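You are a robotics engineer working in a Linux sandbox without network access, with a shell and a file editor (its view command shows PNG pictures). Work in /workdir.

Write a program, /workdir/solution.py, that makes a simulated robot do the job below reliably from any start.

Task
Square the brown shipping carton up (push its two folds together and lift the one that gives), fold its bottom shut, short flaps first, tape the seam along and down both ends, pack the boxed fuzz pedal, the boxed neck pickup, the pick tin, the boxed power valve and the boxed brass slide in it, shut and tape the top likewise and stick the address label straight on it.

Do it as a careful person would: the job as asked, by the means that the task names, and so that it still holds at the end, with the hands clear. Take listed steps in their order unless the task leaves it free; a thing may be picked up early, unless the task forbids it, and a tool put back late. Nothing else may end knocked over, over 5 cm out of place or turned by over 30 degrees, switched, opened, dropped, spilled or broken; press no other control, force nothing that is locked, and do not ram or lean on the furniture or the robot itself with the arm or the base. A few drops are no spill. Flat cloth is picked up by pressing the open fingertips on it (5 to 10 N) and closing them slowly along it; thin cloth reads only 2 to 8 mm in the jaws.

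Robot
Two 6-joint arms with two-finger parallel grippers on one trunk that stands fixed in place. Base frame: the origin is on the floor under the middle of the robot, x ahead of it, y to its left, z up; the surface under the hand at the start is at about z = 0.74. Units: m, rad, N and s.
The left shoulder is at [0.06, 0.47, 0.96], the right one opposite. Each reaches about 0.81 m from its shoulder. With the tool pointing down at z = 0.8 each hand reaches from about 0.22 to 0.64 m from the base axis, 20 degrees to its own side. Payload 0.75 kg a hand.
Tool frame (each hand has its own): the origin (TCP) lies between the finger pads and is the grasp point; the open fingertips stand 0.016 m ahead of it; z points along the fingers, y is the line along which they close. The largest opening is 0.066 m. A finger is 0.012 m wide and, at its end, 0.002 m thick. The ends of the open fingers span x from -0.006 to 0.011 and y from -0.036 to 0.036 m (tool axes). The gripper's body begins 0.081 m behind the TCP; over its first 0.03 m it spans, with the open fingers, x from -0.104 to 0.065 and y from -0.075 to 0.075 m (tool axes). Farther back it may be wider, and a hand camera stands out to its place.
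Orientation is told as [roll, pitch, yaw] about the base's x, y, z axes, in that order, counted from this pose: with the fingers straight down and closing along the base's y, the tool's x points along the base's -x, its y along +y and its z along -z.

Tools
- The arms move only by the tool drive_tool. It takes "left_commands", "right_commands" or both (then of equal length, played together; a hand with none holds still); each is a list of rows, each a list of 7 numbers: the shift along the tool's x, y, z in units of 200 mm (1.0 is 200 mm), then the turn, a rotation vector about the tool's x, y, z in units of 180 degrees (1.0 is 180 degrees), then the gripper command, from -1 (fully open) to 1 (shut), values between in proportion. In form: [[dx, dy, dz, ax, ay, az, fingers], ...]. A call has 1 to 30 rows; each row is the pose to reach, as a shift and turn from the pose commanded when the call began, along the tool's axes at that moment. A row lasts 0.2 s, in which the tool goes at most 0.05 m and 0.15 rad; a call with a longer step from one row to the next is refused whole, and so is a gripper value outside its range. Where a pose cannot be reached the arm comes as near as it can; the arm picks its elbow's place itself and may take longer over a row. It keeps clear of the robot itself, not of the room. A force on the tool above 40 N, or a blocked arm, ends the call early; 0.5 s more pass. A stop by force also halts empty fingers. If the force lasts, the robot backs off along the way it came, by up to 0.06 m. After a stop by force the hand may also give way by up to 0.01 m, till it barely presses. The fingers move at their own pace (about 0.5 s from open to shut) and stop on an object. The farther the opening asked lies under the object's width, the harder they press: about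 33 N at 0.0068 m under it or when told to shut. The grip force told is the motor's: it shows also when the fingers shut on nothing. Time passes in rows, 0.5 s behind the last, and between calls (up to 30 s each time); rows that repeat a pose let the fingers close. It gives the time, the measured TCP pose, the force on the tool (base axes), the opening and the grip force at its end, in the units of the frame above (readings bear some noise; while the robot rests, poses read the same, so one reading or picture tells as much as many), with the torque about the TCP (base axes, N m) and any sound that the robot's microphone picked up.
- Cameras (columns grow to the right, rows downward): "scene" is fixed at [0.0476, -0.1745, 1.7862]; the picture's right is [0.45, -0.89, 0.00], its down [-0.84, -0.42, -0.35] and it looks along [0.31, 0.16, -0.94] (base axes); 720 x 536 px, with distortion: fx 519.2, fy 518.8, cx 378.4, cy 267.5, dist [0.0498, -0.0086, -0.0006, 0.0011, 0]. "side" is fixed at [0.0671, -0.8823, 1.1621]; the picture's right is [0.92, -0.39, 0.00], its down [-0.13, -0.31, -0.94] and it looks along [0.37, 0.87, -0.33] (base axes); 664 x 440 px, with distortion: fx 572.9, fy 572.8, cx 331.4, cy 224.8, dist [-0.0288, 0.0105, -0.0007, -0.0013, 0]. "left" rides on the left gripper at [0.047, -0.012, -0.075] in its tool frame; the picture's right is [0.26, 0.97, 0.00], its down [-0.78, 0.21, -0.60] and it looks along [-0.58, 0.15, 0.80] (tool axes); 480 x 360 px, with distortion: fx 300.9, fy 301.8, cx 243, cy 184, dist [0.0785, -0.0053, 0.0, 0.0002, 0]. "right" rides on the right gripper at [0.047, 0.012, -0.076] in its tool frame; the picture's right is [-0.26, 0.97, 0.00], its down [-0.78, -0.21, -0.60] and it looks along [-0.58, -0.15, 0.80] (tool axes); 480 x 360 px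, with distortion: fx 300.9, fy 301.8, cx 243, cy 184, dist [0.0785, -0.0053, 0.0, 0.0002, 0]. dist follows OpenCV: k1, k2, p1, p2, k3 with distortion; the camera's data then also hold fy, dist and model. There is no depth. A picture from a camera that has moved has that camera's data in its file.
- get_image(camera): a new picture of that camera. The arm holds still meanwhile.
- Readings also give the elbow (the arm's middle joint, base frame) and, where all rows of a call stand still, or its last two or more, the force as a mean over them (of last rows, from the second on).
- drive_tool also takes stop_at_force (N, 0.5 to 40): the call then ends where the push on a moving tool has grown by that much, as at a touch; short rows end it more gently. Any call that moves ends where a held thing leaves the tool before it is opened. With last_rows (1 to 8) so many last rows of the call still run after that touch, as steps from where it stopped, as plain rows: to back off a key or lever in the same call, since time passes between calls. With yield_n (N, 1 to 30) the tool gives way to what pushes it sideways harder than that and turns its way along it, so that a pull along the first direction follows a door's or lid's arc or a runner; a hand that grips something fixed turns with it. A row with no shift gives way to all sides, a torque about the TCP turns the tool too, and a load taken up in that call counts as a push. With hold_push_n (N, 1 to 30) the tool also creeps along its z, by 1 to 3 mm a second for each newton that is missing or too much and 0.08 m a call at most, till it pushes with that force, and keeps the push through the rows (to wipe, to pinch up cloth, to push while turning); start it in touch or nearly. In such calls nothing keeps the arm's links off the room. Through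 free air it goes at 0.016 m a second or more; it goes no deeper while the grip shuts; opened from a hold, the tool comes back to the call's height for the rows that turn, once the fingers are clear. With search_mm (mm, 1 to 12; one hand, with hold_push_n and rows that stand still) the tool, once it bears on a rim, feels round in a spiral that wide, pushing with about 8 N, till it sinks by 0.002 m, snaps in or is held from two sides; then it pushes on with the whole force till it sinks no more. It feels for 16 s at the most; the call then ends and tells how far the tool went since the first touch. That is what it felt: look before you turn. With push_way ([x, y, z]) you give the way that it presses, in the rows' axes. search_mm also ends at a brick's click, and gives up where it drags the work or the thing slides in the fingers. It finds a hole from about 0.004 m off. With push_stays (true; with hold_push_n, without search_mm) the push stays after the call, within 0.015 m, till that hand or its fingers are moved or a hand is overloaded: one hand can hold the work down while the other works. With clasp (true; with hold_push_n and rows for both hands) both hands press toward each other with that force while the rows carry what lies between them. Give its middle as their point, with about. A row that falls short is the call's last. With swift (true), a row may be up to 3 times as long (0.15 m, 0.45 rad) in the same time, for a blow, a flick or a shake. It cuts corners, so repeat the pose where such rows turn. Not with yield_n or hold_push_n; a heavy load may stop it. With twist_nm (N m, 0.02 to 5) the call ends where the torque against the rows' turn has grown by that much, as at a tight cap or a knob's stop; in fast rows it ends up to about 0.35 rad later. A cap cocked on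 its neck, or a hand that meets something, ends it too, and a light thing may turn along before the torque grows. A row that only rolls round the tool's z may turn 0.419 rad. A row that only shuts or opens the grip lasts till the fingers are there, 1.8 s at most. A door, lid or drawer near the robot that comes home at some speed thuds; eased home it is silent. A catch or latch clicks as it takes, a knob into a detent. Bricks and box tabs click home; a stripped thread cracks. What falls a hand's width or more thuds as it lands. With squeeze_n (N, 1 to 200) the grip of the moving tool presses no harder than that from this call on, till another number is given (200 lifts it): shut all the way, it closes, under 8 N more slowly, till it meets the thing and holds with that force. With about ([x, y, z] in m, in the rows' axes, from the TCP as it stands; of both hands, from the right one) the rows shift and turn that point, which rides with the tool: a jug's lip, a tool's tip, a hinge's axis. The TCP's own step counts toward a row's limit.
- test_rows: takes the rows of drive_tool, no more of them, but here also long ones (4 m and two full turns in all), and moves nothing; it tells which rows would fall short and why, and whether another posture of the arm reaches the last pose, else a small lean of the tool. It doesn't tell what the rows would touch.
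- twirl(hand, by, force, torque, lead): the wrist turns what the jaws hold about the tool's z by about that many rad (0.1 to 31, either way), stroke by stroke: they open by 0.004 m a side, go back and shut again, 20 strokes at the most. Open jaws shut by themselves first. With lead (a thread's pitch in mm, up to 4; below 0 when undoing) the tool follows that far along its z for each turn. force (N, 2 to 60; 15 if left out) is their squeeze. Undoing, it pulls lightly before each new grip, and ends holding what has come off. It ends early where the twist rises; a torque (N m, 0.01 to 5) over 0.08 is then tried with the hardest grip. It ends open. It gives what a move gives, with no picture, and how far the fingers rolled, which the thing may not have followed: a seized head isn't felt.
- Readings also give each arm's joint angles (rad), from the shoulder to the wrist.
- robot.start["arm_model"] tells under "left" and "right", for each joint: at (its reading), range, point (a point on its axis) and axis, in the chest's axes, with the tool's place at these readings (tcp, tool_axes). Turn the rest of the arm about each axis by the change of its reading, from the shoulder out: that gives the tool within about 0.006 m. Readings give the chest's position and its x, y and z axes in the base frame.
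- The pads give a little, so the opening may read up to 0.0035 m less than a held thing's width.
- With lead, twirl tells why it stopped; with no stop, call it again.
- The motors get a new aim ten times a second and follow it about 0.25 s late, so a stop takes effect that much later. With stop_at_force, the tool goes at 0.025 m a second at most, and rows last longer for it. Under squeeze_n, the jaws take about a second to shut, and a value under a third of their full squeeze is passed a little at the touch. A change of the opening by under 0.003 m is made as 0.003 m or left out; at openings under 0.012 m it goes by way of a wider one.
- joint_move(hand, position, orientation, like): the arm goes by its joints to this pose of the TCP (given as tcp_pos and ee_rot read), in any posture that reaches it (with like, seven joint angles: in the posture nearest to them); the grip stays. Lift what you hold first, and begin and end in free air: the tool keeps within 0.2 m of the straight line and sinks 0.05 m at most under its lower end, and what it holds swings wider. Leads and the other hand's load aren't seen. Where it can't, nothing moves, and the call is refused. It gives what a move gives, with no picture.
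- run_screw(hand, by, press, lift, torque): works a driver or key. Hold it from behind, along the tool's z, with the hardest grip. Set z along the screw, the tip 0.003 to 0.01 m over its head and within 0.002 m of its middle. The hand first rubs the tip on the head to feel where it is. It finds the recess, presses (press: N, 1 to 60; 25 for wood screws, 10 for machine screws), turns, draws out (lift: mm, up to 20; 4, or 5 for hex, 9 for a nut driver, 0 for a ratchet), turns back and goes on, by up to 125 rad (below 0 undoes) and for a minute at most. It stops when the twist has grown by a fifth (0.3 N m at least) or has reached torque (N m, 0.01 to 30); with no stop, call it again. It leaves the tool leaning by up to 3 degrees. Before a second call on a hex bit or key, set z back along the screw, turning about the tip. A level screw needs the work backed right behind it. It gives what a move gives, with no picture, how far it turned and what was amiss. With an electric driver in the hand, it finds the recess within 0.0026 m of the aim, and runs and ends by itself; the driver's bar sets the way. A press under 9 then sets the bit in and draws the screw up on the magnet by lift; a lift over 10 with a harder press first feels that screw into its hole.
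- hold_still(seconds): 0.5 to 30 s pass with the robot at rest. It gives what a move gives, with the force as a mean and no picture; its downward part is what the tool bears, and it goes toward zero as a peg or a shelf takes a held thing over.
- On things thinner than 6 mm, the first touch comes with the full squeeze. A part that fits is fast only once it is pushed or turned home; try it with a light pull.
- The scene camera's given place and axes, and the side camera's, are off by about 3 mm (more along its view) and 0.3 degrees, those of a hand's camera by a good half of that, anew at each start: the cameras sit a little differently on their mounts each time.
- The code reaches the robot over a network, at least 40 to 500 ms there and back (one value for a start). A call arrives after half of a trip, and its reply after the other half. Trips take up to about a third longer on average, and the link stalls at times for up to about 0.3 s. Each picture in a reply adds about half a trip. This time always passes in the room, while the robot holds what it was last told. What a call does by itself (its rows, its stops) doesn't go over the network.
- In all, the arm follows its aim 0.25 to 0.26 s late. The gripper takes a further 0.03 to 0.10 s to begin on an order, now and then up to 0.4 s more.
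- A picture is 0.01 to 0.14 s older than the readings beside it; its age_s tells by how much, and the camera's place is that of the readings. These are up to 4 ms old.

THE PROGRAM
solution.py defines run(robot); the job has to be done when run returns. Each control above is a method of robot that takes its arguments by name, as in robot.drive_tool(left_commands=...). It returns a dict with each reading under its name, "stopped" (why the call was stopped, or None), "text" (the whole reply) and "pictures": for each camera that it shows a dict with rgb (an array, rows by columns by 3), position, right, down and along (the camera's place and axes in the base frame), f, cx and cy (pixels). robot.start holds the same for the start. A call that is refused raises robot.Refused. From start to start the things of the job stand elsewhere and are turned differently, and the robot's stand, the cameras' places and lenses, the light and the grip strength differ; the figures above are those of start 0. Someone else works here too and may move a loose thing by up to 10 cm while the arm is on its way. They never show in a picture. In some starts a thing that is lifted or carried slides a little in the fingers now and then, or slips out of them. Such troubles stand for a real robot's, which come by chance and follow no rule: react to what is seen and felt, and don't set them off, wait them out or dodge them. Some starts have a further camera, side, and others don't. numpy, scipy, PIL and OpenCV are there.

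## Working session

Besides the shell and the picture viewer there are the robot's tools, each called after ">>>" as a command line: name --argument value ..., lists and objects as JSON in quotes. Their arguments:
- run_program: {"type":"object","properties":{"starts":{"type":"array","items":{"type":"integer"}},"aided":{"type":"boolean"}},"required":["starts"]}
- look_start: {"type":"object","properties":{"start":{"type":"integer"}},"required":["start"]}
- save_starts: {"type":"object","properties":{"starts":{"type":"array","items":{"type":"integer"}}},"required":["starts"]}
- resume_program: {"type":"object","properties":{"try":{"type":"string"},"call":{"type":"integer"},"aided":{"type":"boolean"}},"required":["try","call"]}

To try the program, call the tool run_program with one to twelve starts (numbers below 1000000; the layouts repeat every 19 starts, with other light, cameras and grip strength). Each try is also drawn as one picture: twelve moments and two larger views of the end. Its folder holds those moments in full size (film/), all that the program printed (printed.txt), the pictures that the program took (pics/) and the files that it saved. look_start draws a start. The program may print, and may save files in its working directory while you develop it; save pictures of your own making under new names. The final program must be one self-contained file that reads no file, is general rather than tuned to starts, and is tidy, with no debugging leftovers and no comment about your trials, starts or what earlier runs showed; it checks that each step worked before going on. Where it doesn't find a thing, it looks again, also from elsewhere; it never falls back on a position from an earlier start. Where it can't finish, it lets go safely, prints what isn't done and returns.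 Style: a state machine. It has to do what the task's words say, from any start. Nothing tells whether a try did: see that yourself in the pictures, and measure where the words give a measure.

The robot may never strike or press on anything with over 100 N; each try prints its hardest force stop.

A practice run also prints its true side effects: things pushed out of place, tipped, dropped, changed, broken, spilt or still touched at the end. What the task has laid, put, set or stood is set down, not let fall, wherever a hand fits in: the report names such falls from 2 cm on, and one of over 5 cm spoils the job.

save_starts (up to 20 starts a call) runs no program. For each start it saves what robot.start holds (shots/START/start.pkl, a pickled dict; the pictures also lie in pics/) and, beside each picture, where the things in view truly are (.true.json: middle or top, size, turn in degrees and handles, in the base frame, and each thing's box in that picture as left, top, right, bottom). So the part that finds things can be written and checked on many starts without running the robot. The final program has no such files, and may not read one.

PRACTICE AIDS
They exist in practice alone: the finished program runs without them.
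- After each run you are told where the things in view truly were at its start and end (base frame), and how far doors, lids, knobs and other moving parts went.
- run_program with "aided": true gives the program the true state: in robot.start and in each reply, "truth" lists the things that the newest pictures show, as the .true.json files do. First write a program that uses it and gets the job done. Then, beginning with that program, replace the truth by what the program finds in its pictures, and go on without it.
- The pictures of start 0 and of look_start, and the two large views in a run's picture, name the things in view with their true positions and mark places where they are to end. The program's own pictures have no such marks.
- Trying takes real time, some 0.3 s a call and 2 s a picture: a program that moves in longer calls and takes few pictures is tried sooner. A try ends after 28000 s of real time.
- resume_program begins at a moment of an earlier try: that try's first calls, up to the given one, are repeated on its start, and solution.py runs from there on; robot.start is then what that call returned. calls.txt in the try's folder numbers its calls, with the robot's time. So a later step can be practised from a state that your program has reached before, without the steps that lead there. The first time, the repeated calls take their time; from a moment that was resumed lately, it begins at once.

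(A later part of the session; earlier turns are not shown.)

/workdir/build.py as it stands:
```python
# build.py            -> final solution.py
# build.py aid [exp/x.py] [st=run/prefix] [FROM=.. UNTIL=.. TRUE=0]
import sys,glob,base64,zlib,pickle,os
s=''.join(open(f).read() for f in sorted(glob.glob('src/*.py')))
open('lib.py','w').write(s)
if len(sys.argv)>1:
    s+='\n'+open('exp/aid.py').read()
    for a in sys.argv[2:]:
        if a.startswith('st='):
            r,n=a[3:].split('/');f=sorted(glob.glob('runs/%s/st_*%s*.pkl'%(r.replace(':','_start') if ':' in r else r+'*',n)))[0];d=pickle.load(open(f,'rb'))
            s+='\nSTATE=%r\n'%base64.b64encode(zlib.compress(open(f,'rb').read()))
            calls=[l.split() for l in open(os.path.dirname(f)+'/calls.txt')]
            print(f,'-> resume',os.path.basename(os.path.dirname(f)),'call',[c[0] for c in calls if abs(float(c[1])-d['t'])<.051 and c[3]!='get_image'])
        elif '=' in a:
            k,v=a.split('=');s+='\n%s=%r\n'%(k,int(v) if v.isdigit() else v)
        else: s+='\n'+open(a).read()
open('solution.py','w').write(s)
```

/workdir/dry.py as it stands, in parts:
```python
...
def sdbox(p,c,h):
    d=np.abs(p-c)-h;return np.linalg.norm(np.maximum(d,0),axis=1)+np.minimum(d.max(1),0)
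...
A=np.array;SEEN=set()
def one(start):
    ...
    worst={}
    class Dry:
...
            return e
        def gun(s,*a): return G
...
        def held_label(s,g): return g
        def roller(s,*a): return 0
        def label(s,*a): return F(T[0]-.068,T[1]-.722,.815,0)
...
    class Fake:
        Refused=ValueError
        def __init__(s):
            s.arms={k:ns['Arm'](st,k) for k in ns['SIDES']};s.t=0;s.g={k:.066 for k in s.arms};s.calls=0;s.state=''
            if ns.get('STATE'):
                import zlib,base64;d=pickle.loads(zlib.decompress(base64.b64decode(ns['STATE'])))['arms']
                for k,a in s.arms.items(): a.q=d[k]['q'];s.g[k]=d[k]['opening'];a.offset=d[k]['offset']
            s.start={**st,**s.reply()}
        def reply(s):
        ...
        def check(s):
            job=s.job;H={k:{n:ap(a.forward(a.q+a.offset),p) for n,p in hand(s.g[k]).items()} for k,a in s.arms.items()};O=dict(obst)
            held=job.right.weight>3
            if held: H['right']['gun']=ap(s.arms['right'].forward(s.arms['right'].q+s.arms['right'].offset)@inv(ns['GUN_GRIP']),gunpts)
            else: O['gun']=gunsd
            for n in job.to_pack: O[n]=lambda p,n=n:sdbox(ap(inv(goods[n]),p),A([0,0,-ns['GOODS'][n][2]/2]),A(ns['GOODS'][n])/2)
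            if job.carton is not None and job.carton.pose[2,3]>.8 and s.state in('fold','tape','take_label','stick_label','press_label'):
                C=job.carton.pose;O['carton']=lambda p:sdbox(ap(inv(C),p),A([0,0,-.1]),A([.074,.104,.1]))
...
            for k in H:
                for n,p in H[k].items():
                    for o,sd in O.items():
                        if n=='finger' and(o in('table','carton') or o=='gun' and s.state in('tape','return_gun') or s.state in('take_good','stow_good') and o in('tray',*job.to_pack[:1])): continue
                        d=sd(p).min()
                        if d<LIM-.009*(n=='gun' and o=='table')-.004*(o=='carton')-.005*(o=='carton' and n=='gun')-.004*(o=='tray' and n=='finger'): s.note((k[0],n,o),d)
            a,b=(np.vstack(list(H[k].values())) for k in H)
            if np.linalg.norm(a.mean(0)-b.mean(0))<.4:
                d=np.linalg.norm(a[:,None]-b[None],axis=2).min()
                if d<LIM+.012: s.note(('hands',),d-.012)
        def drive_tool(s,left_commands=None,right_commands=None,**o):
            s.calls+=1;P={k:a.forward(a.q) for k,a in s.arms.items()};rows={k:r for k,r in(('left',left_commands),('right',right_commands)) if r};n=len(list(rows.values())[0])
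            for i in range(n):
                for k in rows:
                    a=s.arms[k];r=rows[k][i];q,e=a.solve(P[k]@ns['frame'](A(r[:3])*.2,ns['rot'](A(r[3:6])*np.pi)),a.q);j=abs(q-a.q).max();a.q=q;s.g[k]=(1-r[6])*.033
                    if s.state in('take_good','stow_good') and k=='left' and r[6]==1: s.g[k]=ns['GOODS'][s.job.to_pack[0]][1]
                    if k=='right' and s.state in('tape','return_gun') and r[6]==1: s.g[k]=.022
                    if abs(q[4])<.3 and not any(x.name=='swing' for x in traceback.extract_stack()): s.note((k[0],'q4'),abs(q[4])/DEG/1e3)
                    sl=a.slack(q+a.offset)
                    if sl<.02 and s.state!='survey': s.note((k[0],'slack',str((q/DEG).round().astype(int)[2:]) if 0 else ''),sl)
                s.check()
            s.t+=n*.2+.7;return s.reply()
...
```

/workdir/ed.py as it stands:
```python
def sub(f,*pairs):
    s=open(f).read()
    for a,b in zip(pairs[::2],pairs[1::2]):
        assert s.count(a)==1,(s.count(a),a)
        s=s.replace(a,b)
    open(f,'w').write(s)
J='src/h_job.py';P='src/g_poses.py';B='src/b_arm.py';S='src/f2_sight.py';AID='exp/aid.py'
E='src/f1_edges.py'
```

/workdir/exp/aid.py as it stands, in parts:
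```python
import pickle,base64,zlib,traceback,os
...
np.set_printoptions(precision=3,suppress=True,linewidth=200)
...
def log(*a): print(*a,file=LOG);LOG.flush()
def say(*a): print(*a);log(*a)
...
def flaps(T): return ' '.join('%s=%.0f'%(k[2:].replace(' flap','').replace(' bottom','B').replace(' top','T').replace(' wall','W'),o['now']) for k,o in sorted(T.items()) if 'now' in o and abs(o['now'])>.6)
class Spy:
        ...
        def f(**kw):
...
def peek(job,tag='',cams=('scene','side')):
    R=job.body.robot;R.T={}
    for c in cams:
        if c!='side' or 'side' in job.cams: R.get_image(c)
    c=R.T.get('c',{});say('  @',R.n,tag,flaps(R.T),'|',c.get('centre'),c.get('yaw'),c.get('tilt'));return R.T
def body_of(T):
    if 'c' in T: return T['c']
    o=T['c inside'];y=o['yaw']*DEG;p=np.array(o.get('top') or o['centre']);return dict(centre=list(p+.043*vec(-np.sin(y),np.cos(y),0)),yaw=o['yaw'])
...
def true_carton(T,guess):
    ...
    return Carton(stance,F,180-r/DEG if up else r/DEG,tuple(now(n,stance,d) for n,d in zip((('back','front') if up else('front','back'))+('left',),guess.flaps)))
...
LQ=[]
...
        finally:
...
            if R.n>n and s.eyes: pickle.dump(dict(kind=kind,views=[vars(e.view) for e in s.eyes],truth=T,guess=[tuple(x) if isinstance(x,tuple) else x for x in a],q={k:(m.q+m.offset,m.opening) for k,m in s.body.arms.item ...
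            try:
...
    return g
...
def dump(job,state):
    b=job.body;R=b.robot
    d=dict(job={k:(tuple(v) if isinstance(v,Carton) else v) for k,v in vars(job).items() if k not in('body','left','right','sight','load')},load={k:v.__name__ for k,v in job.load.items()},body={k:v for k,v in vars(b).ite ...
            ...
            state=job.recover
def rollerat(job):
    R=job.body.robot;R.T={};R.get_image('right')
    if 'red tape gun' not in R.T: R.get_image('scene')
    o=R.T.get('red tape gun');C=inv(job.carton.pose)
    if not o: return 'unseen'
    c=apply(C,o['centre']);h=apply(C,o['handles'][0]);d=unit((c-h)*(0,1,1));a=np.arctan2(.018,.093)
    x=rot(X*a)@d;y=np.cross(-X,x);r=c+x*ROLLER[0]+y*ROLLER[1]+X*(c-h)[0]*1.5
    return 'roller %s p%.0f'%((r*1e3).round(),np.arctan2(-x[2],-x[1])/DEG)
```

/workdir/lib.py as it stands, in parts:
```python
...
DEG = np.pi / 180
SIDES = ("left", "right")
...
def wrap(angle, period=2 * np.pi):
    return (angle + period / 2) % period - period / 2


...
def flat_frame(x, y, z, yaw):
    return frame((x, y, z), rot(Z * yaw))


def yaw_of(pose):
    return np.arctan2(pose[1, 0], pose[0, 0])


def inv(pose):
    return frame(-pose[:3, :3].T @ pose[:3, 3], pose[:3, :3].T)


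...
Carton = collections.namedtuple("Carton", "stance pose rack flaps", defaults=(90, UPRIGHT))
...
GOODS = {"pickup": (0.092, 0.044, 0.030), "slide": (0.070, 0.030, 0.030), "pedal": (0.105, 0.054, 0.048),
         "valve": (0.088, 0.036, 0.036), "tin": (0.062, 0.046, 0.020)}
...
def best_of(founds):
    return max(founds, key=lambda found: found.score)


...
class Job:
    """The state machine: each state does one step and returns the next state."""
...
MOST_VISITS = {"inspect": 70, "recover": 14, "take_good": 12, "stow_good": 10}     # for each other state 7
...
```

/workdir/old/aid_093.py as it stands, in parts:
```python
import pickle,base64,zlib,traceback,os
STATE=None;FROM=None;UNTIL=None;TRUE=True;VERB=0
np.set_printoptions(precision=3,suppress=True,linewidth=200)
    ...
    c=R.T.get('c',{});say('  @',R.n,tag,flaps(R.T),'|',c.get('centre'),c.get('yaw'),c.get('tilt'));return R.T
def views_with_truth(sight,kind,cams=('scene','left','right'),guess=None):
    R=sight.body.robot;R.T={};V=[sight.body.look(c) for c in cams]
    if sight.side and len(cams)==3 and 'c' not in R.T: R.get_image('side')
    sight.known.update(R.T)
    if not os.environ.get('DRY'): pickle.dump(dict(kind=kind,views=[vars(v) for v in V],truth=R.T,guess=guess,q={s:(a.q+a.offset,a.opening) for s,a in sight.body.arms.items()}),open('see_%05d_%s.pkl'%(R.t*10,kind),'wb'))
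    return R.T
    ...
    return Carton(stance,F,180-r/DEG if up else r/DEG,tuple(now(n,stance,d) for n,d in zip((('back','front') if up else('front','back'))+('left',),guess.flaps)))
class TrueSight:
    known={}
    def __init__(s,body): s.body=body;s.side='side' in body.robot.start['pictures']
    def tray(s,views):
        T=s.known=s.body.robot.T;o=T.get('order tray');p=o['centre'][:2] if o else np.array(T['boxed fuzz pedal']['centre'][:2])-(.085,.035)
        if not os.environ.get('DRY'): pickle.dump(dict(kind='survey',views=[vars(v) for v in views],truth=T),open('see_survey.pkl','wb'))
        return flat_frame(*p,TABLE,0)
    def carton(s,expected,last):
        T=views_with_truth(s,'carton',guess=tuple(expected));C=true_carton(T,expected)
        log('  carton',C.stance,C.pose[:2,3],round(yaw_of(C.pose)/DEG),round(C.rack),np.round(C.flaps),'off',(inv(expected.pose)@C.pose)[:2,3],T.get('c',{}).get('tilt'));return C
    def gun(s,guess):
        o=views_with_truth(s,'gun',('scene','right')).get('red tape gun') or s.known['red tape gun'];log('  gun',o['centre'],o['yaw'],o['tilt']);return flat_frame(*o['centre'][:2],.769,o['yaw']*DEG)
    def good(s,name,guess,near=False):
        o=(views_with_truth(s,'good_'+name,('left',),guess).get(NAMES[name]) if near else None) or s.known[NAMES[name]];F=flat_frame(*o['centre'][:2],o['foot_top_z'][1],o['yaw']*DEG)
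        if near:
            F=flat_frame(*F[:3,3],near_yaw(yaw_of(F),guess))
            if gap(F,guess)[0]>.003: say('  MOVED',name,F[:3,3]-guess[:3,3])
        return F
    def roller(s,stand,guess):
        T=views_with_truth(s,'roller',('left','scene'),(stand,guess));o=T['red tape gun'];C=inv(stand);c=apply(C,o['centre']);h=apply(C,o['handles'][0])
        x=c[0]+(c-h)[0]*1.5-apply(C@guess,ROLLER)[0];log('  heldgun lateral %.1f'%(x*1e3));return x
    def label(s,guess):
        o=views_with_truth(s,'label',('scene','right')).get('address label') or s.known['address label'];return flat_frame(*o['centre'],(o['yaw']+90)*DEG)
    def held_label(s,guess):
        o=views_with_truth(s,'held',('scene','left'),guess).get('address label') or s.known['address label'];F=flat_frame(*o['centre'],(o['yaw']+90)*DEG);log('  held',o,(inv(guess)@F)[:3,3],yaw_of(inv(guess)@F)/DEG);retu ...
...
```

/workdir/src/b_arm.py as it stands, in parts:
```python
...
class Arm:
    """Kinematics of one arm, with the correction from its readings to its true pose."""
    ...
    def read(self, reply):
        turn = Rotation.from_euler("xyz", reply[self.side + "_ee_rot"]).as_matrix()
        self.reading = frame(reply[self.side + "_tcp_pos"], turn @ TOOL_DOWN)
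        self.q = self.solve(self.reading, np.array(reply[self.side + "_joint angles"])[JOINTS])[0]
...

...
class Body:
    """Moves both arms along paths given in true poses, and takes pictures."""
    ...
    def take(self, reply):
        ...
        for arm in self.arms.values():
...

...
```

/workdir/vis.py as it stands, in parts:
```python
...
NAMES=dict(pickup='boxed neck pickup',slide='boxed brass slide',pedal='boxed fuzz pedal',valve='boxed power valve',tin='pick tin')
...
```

```bash
cd /workdir; cp exp/aid.py old/aid_093.py; python3 - <<'E'
from ed import *
s=open(AID).read()
a=s.index('def views_with_truth');b=s.index('def body_of');s=s[:a]+s[b:]
a=s.index('class TrueSight');b=s.index('def rollerat')
s=s[:a]+'''# ---- real Sight, logged
_sure=sure;_locate=locate;QS=[]
def sure(name,least,*founds):
    if founds: QS.append('%.2f'%best_of(founds).quality)
    return _sure(name,least,*founds)
def locate(*a,**k):
    r=_locate(*a,**k);LQ.append('%.2f'%r.quality);return r
LQ=[]
def perr(T,F,per=2*np.pi): m=inv(T)@F;return np.r_[(F[:3,3]-T[:3,3])*1e3,wrap(yaw_of(m),per)/DEG].round().astype(int)
def tpose(T,name,turn=0,top=False):
    o=T.get(name);return None if o is None else flat_frame(*o['centre'][:2],o['foot_top_z'][1] if top else o['centre'][2],(o['yaw']+turn)*DEG)
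def logged(kind,f):
    def g(s,*a):
        R=s.body.robot;QS.clear();LQ.clear();n=R.n;out=None
        if kind not in('station','tape_on','label_on'): R.T={}
        try: out=r=f(s,*a);return r
        except Trouble as e: out=e;raise
        finally:
            T=R.T;note=''
            if R.n>n and s.eyes: pickle.dump(dict(kind=kind,views=[vars(e.view) for e in s.eyes],truth=T,guess=[tuple(x) if isinstance(x,tuple) else x for x in a],q={k:(m.q+m.offset,m.opening) for k,m in s.body.arms.items()},bench=s.bench),open('see_%05d_%s.pkl'%(R.t*10,kind),'wb'))
            try:
                if isinstance(out,Trouble): note='!! '+str(out)
                elif kind=='carton':
                    note='%s %s %d r%d %s'%(out.stance,out.pose[:2,3],round(yaw_of(out.pose)/DEG),round(out.rack),np.round(out.flaps).astype(int))
                    c=true_carton(T,out);e=np.r_[perr(c.pose,out.pose)[[0,1,3]],round(out.rack-c.rack),np.round(np.subtract(out.flaps,c.flaps))[:2]].astype(int)
                    if c.stance!=out.stance or (abs(e)>(7,7,2,3,6,6)).any(): note+=' ERR %s %s'%(c.stance,e)
                elif kind=='station': note='%s %s'%(out[0][:2,3],out[1][:2,3])
                elif kind=='gun': note='%s %.0f'%(out[:3,3],yaw_of(out)/DEG);note+=' e%s'%perr(tpose(T,'red tape gun'),out)
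                elif kind.startswith('good') and kind!='good_inside': note='%s %s%s'%(a[0],out.pose[:3,3],'' if out.size==GOODS[a[0]] else ' SIDE');note+=' e%s'%perr(tpose(T,NAMES[a[0]],top=True),out.pose,np.pi)
                elif kind in('label','held_label'): note='%s %.0f'%(out[:3,3],yaw_of(out)/DEG);note+=' e%s'%perr(tpose(T,'address label',90),out)
                elif kind=='roller': note='%.0f'%(out*1e3)
                else: note=str(out)
            except Exception: pass
            log('  *'+kind,note,'q',*(QS or LQ))
    return g
class LogSight(Sight): pass
for k in 'station carton check_unmoved tape_on gun roller good good_close_by good_inside label held_label label_on'.split(): setattr(LogSight,k,logged(k,getattr(Sight,k)))
TrueSight=LogSight
def dump(job,state):
    b=job.body;R=b.robot
    d=dict(job={k:(tuple(v) if isinstance(v,Carton) else v) for k,v in vars(job).items() if k not in('body','left','right','sight','load')},load={k:v.__name__ for k,v in job.load.items()},body={k:v for k,v in vars(b).items() if k not in('left','right','arms','robot')},arms={s:vars(a) for s,a in b.arms.items()},bench=getattr(job.sight,'bench',None),state=state,t=R.t)
    if not os.environ.get('DRY'): pickle.dump(d,open('st_%05d_%s.pkl'%(round(R.t*10),state),'wb'))
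def load(R):
    d=pickle.loads(zlib.decompress(base64.b64decode(STATE)));job=Job.__new__(Job);b=job.body=Body.__new__(Body);vars(b).update(d['body']);b.robot=R;b.arms={}
    for s in SIDES:
        a=Arm.__new__(Arm);vars(a).update(d['arms'][s]);b.arms[s]=a;setattr(b,s,a);setattr(job,s,a)
    vars(job).update({k:Carton(*v) if k in('carton','expected') and v else v for k,v in d['job'].items()});job.sight=Sight(b);job.sight.bench=d['bench'];job.load={k:getattr(job,v) for k,v in d['load'].items()};b.take(R.start);return job,d['state']
def run(robot):
    global Sight
    Sight=TrueSight
    R=Spy(robot)
    if STATE: job,name=load(R)
    else: job,name=Job(R),'survey';job.cams=list(robot.start['pictures'])
    state=getattr(job,FROM or name);first=True;visits=collections.Counter();R.job=job;R.cams=[c for c in('scene','side') if c in job.cams]
    while state:
        name=state.__name__
        if name!='inspect': dump(job,name)
        visits[name]+=1
        if visits[name]>MOST_VISITS.get(name,7) or name=='recover' and visits[name]>MISHAPS: state=job.give_up;say('TOO OFTEN',name)
        if UNTIL and not first and name in UNTIL.split(): break
        log('==',name,R.t);first=False
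        if os.environ.get('DRY'): robot.state=name;robot.job=job
        try: state=state()
        except Trouble as e:
            say('TROUBLE',str(e)[:110],[(x.name,x.lineno) for x in traceback.extract_tb(e.__traceback__)][1:3])
            if os.environ.get('DRY'): raise
            if visits['recover']<9: peek(job)
            state=job.recover
'''+s[b:]
s=s.replace('TRUE=True;','MISHAPS=6;').replace("'bear'","'lower'")
open(AID,'w').write(s)
s=open('dry.py').read()
a=s.index('    class Dry:');b=s.index('    class Fake:')
s=s[:a]+'''    class Dry:
        def __init__(s,b): s.last=None
        def station(s,*a): return F(*T,.74,0),G
        def carton(s,e,possible):
            c=L.get('brown shipping carton');last=s.last;s.last=e
            if last is None and c and not ns.get('STATE'): return ns['Carton']('tube',F(*c['centre'][:2],.74,(c['yaw']+90)*DEG)@ns['frame']((0,-.07,0)),2)
            if os.environ.get('RACK') and last:
                if e.stance=='bottom' and last.stance=='tube': return e._replace(rack=78,pose=e.pose@F(.01,0,0,.2))
                if e.stance=='tube' and e.rack>70 and last.rack<10: return e._replace(rack=50,pose=e.pose@F(.0,0.03,0,.1))
                if e.flaps[0]==46 and not getattr(s,e.stance,0): setattr(s,e.stance,1);return e._replace(flaps=(24,0,50) if e.stance=='bottom' else (-30,50,88))
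            return e
        def gun(s,*a): return G
        def good(s,n,*a): return ns['Good'](goods[n],ns['GOODS'][n])
        good_close_by=good
        def held_label(s,g): return g
        def roller(s,*a): return 0
        def label(s,*a): return F(T[0]-.068,T[1]-.722,.815,0)
        def check_unmoved(s,*a): return True
        tape_on=label_on=check_unmoved
    ns['TrueSight']=Dry;ns['calibrate']=lambda b,v:0;ns['STIFFNESS']*=1000
'''+s[b:]
s=s.replace("s.state in('fold','tape','label'):","s.state in('fold','tape','take_label','stick_label','press_label'):").replace("s.state=='pack' and o in","s.state in('take_good','stow_good') and o in").replace("if s.state=='pack' and k=='left'","if s.state in('take_good','stow_good') and k=='left'").replace("s.state=='tape'","s.state in('tape','return_gun')").replace("'bear'","'lower'")
s=s.replace("            for k in H:\n","""            if s.state in('take_good','stow_good') and job.carton is not None:
                for j,(pose,o,h) in enumerate(ns['carton_shape'](job.carton)): O['wall%d'%j]=lambda p,pose=pose,o=o,h=h:sdbox(ap(inv(pose),p),A([0,0,0]),A([*o[0],h]))+.003
            for k in H:
""",1)
open('dry.py','w').write(s)
E
sed -i "s/_a.index('class TrueSight')/_a.index('# ---- real Sight')/" vis.py
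python3 build.py aid; python3 - <<'E'
import pickle,numpy as np
L=pickle.load(open('layouts.pkl','rb'))
for k in range(19):
    l=L[k];print(k,l['order tray']['centre'][:2] if 'order tray' in l else None,end='; ')
E
echo; time python3 dry.py 0 7
```

```text
0 [0.33, 0.322]; 1 [0.43, 0.272]; 2 [0.38, 0.222]; 3 None; 4 [0.48, 0.322]; 5 None; 6 None; 7 [0.43, 0.272]; 8 [0.43, 0.422]; 9 [0.33, 0.272]; 10 [0.43, 0.372]; 11 [0.43, 0.272]; 12 None; 13 [0.43, 0.222]; 14 [0.43, 0.322]; 15 [0.33, 0.272]; 16 None; 17 [0.43, 0.422]; 18 [0.43, 0.422]; 
start 0 [0.33  0.322] dry ok: 719 s, 364 calls
    square r-finger-gun 2@275
    stand_up r-cam-gun 2@275
    fold hands 3@275
    lay_down r-rail-gun 6@275
    set_upright l-cam-slide 6@275
    stow_goodT l-rail-wall1 2@275; l-finger-wall0 5@275; l-finger-wall3 2@275; l-finger-wall4 3@275; l-finger-wall1 4@275; l-rail-wall4 5@275
    foldT hands 3@275
    take_labelT r-finger-feeder -0@275
    stick_labelT hands 1@275
start 7 [0.43  0.272] dry ok: 726 s, 367 calls
    fold hands 3@275
    stow_goodT l-rail-wall1 2@275; l-finger-wall0 5@275; l-finger-wall3 2@275; l-finger-wall4 3@275; l-finger-wall1 4@275; l-rail-wall4 5@275
    foldT hands 3@275
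    take_labelT r-finger-feeder -0@275
    stick_labelT hands 1@275
275 return getattr(self.robot, control)(**arguments)
real	0m38.391s
user	0m37.994s
sys	0m0.384s
```

```bash
cd /workdir && ls && wc -l src/* && cat exp/aid.py && cat build.py
```

```text
an1.py
an2.py
an3.py
an4.py
build.py
cal1.pkl
cal11.pkl
crop.py
dry.py
ed.py
ed1.py
ev.py
ev2.py
ev3.py
ev4.py
exp
f2.pkl
g2.pkl
kin.py
last.sh
layouts.pkl
lg.sh
lib.py
mont.py
off.py
old
pics
rl.sh
runs
s1.pkl
shots
sm.sh
solution.py
src
start0
t1.pkl
t1.py
t10a.pkl
t10b.pkl
t10c.pkl
t13a.pkl
t13b.pkl
t2.py
t3.py
t4.py
t8a.pkl
tc.py
tools.py
tp.py
tr.py
u1a.pkl
u1b.pkl
u2a.pkl
u2b.pkl
v
vis.py
vl.sh
  106 src/a_geom.py
  320 src/b_arm.py
   84 src/c_view.py
   90 src/d_calib.py
   31 src/e_things.py
  149 src/f1_edges.py
  216 src/f2_sight.py
  113 src/g_poses.py
  681 src/h_job.py
   18 src/i_run.py
 1808 total

import pickle,base64,zlib,traceback,os
STATE=None;FROM=None;UNTIL=None;MISHAPS=6;VERB=0
np.set_printoptions(precision=3,suppress=True,linewidth=200)
LOG=open('log.txt','w');NAMES=dict(pickup='boxed neck pickup',slide='boxed brass slide',pedal='boxed fuzz pedal',valve='boxed power valve',tin='pick tin')
def log(*a): print(*a,file=LOG);LOG.flush()
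def say(*a): print(*a);log(*a)
def truth(r):
    t=r.get('truth',[]); t=t['things'] if isinstance(t,dict) else t
    return {o['name'].replace('brown shipping carton','c'):o for o in t}
def flaps(T): return ' '.join('%s=%.0f'%(k[2:].replace(' flap','').replace(' bottom','B').replace(' top','T').replace(' wall','W'),o['now']) for k,o in sorted(T.items()) if 'now' in o and abs(o['now'])>.6)
class Spy:
    def __init__(s,r): s.r=r;s.n=0;s.T={};s.start=r.start;s.Refused=r.Refused;s.t=r.start['time_s']
    def get_image(s,camera):
        s.n+=1;r=s.r.get_image(camera=camera);s.T.update(truth(r));s.last=truth(r);return r
    def __getattr__(s,k):
        def f(**kw):
            r=getattr(s.r,k)(**kw);s.n+=1;s.t=r.get('time_s',s.t)
            if 'left_tcp_pos' in r:
                fr=[x for x in traceback.extract_stack() if x.name not in('f','play','line','both','swing','settle','fingers','move','roll','lower','press','hover')][-1]
                s.job.body.left.read(r);s.job.body.right.read(r)
                log('%3d %6.1f %s:%d'%(s.n,s.t,fr.name,fr.lineno),*['| %s%s e%s F%s g%.4f'%(a[0],m.tip,((m.tip-apply(m.aim,Z*TIP))*1e3).round().astype(int),m.force.round().astype(int),m.opening) for a,m in s.job.body.arms.items() if a+'_commands' in kw],r.get('heard',''),r['stopped'] or '')
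                if VERB=='roller':
                    f=[x for x,_ in traceback.walk_stack(None) if x.f_code.co_name=='roll']
                    if f and 'right_commands' in kw: L=f[0].f_locals;log('   R',(np.array(L['places'][-1][:2])*1e3).round(),'f%.1f'%norm(L['push']),((L['roller']-ROLLER)[:2]*1e3).round(),'miss',(s.job.right.miss@s.job.carton.pose[:3,:3]*1e3).round()[1:],rollerat(s.job),'g%.1f'%(s.job.right.opening*1e3),r.get('heard',''))
                elif VERB and fr.name in VERB.split() and not any(x.name in('settle','swing') for x in traceback.extract_stack()):
                    s.T={}
                    for c in s.cams: s.get_image(c)
                    c=s.T.get('c',{});log('      #%d'%s.n,flaps(s.T),'|',c.get('centre'),c.get('yaw'),c.get('tilt'))
            return r
        return f
def peek(job,tag='',cams=('scene','side')):
    R=job.body.robot;R.T={}
    for c in cams:
        if c!='side' or 'side' in job.cams: R.get_image(c)
    c=R.T.get('c',{});say('  @',R.n,tag,flaps(R.T),'|',c.get('centre'),c.get('yaw'),c.get('tilt'));return R.T
def body_of(T):
    if 'c' in T: return T['c']
    o=T['c inside'];y=o['yaw']*DEG;p=np.array(o.get('top') or o['centre']);return dict(centre=list(p+.043*vec(-np.sin(y),np.cos(y),0)),yaw=o['yaw'])
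def near_yaw(yaw,guess): return yaw_of(guess)+wrap(yaw-yaw_of(guess),np.pi)
def rack_of(T):
    w=[o['now'] for k,o in T.items() if k in('c left wall','c right wall')];return w[0]*DEG if w else np.pi/2
def true_carton(T,guess):
    c=body_of(T);r=rack_of(T);z=c['centre'][2];tilt=c.get('tilt',0);lying=tilt<45 or tilt>135
    now=lambda n,e,d=0: T.get('c %s %s flap'%(n,e),{}).get('now',d)
    stance=('side' if max(now(n,'bottom') for n in('front','back','left','right'))>60 or (guess.stance in('side','bottom') and guess.flaps[0]>60) or guess.stance=='side' else 'tube') if lying else 'bottom' if z>.83 else 'top'
    if 'c left wall' not in T and 'c right wall' not in T: r=np.pi-T['c back wall']['now']*DEG if 'c back wall' in T else guess.rack*DEG
    F=flat_frame(*c['centre'][:2],LEVELS[stance],near_yaw((c['yaw']+90)*DEG,guess.pose))
    if lying: return Carton(stance,F@frame((0,-.072*np.cos(r),0)),r/DEG)
    up=stance=='top';F=F@frame(.072*vec(np.sin(r)*(-1 if up else 1),-np.cos(r),0))
    return Carton(stance,F,180-r/DEG if up else r/DEG,tuple(now(n,stance,d) for n,d in zip((('back','front') if up else('front','back'))+('left',),guess.flaps)))
# ---- real Sight, logged
_sure=sure;_locate=locate;QS=[]
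def sure(name,least,*founds):
    if founds: QS.append('%.2f'%best_of(founds).quality)
    return _sure(name,least,*founds)
def locate(*a,**k):
    r=_locate(*a,**k);LQ.append('%.2f'%r.quality);return r
LQ=[]
def perr(T,F,per=2*np.pi): m=inv(T)@F;return np.r_[(F[:3,3]-T[:3,3])*1e3,wrap(yaw_of(m),per)/DEG].round().astype(int)
def tpose(T,name,turn=0,top=False):
    o=T.get(name);return None if o is None else flat_frame(*o['centre'][:2],o['foot_top_z'][1] if top else o['centre'][2],(o['yaw']+turn)*DEG)
def logged(kind,f):
    def g(s,*a):
        R=s.body.robot;QS.clear();LQ.clear();n=R.n;out=None
        if kind not in('station','tape_on','label_on'): R.T={}
        try: out=r=f(s,*a);return r
        except Trouble as e: out=e;raise
        finally:
            T=R.T;note=''
            if R.n>n and s.eyes: pickle.dump(dict(kind=kind,views=[vars(e.view) for e in s.eyes],truth=T,guess=[tuple(x) if isinstance(x,tuple) else x for x in a],q={k:(m.q+m.offset,m.opening) for k,m in s.body.arms.items()},bench=s.bench),open('see_%05d_%s.pkl'%(R.t*10,kind),'wb'))
            try:
                if isinstance(out,Trouble): note='!! '+str(out)
                elif kind=='carton':
                    note='%s %s %d r%d %s'%(out.stance,out.pose[:2,3],round(yaw_of(out.pose)/DEG),round(out.rack),np.round(out.flaps).astype(int))
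                    c=true_carton(T,out);e=np.r_[perr(c.pose,out.pose)[[0,1,3]],round(out.rack-c.rack),np.round(np.subtract(out.flaps,c.flaps))[:2]].astype(int)
                    if c.stance!=out.stance or (abs(e)>(7,7,2,3,6,6)).any(): note+=' ERR %s %s'%(c.stance,e)
                elif kind=='station': note='%s %s'%(out[0][:2,3],out[1][:2,3])
                elif kind=='gun': note='%s %.0f'%(out[:3,3],yaw_of(out)/DEG);note+=' e%s'%perr(tpose(T,'red tape gun'),out)
                elif kind.startswith('good') and kind!='good_inside': note='%s %s%s'%(a[0],out.pose[:3,3],'' if out.size==GOODS[a[0]] else ' SIDE');note+=' e%s'%perr(tpose(T,NAMES[a[0]],top=True),out.pose,np.pi)
                elif kind in('label','held_label'): note='%s %.0f'%(out[:3,3],yaw_of(out)/DEG);note+=' e%s'%perr(tpose(T,'address label',90),out)
                elif kind=='roller': note='%.0f'%(out*1e3)
                else: note=str(out)
            except Exception: pass
            log('  *'+kind,note,'q',*(QS or LQ))
    return g
class LogSight(Sight): pass
for k in 'station carton check_unmoved tape_on gun roller good good_close_by good_inside label held_label label_on'.split(): setattr(LogSight,k,logged(k,getattr(Sight,k)))
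TrueSight=LogSight
def dump(job,state):
    b=job.body;R=b.robot
    d=dict(job={k:(tuple(v) if isinstance(v,Carton) else v) for k,v in vars(job).items() if k not in('body','left','right','sight','load')},load={k:v.__name__ for k,v in job.load.items()},body={k:v for k,v in vars(b).items() if k not in('left','right','arms','robot')},arms={s:vars(a) for s,a in b.arms.items()},bench=getattr(job.sight,'bench',None),state=state,t=R.t)
    if not os.environ.get('DRY'): pickle.dump(d,open('st_%05d_%s.pkl'%(round(R.t*10),state),'wb'))
def load(R):
    d=pickle.loads(zlib.decompress(base64.b64decode(STATE)));job=Job.__new__(Job);b=job.body=Body.__new__(Body);vars(b).update(d['body']);b.robot=R;b.arms={}
    for s in SIDES:
        a=Arm.__new__(Arm);vars(a).update(d['arms'][s]);b.arms[s]=a;setattr(b,s,a);setattr(job,s,a)
    vars(job).update({k:Carton(*v) if k in('carton','expected') and v else v for k,v in d['job'].items()});job.sight=Sight(b);job.sight.bench=d['bench'];job.load={k:getattr(job,v) for k,v in d['load'].items()};b.take(R.start);return job,d['state']
def run(robot):
    global Sight
    Sight=TrueSight
    R=Spy(robot)
    if STATE: job,name=load(R)
    else: job,name=Job(R),'survey';job.cams=list(robot.start['pictures'])
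    state=getattr(job,FROM or name);first=True;visits=collections.Counter();R.job=job;R.cams=[c for c in('scene','side') if c in job.cams]
    while state:
        name=state.__name__
        if name!='inspect': dump(job,name)
        visits[name]+=1
        if visits[name]>MOST_VISITS.get(name,7) or name=='recover' and visits[name]>MISHAPS: state=job.give_up;say('TOO OFTEN',name)
        if UNTIL and not first and name in UNTIL.split(): break
        log('==',name,R.t);first=False
        if os.environ.get('DRY'): robot.state=name;robot.job=job
        try: state=state()
        except Trouble as e:
            say('TROUBLE',str(e)[:110],[(x.name,x.lineno) for x in traceback.extract_tb(e.__traceback__)][1:3])
            if os.environ.get('DRY'): raise
            if visits['recover']<9: peek(job)
            state=job.recover
def rollerat(job):
    R=job.body.robot;R.T={};R.get_image('right')
    if 'red tape gun' not in R.T: R.get_image('scene')
    o=R.T.get('red tape gun');C=inv(job.carton.pose)
    if not o: return 'unseen'
    c=apply(C,o['centre']);h=apply(C,o['handles'][0]);d=unit((c-h)*(0,1,1));a=np.arctan2(.018,.093)
    x=rot(X*a)@d;y=np.cross(-X,x);r=c+x*ROLLER[0]+y*ROLLER[1]+X*(c-h)[0]*1.5
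    return 'roller %s p%.0f'%((r*1e3).round(),np.arctan2(-x[2],-x[1])/DEG)
# build.py            -> final solution.py
# build.py aid [exp/x.py] [st=run/prefix] [FROM=.. UNTIL=.. TRUE=0]
import sys,glob,base64,zlib,pickle,os
s=''.join(open(f).read() for f in sorted(glob.glob('src/*.py')))
open('lib.py','w').write(s)
if len(sys.argv)>1:
    s+='\n'+open('exp/aid.py').read()
    for a in sys.argv[2:]:
        if a.startswith('st='):
            r,n=a[3:].split('/');f=sorted(glob.glob('runs/%s/st_*%s*.pkl'%(r.replace(':','_start') if ':' in r else r+'*',n)))[0];d=pickle.load(open(f,'rb'))
            s+='\nSTATE=%r\n'%base64.b64encode(zlib.compress(open(f,'rb').read()))
            calls=[l.split() for l in open(os.path.dirname(f)+'/calls.txt')]
            print(f,'-> resume',os.path.basename(os.path.dirname(f)),'call',[c[0] for c in calls if abs(float(c[1])-d['t'])<.051 and c[3]!='get_image'])
        elif '=' in a:
            k,v=a.split('=');s+='\n%s=%r\n'%(k,int(v) if v.isdigit() else v)
        else: s+='\n'+open(a).read()
open('solution.py','w').write(s)
```

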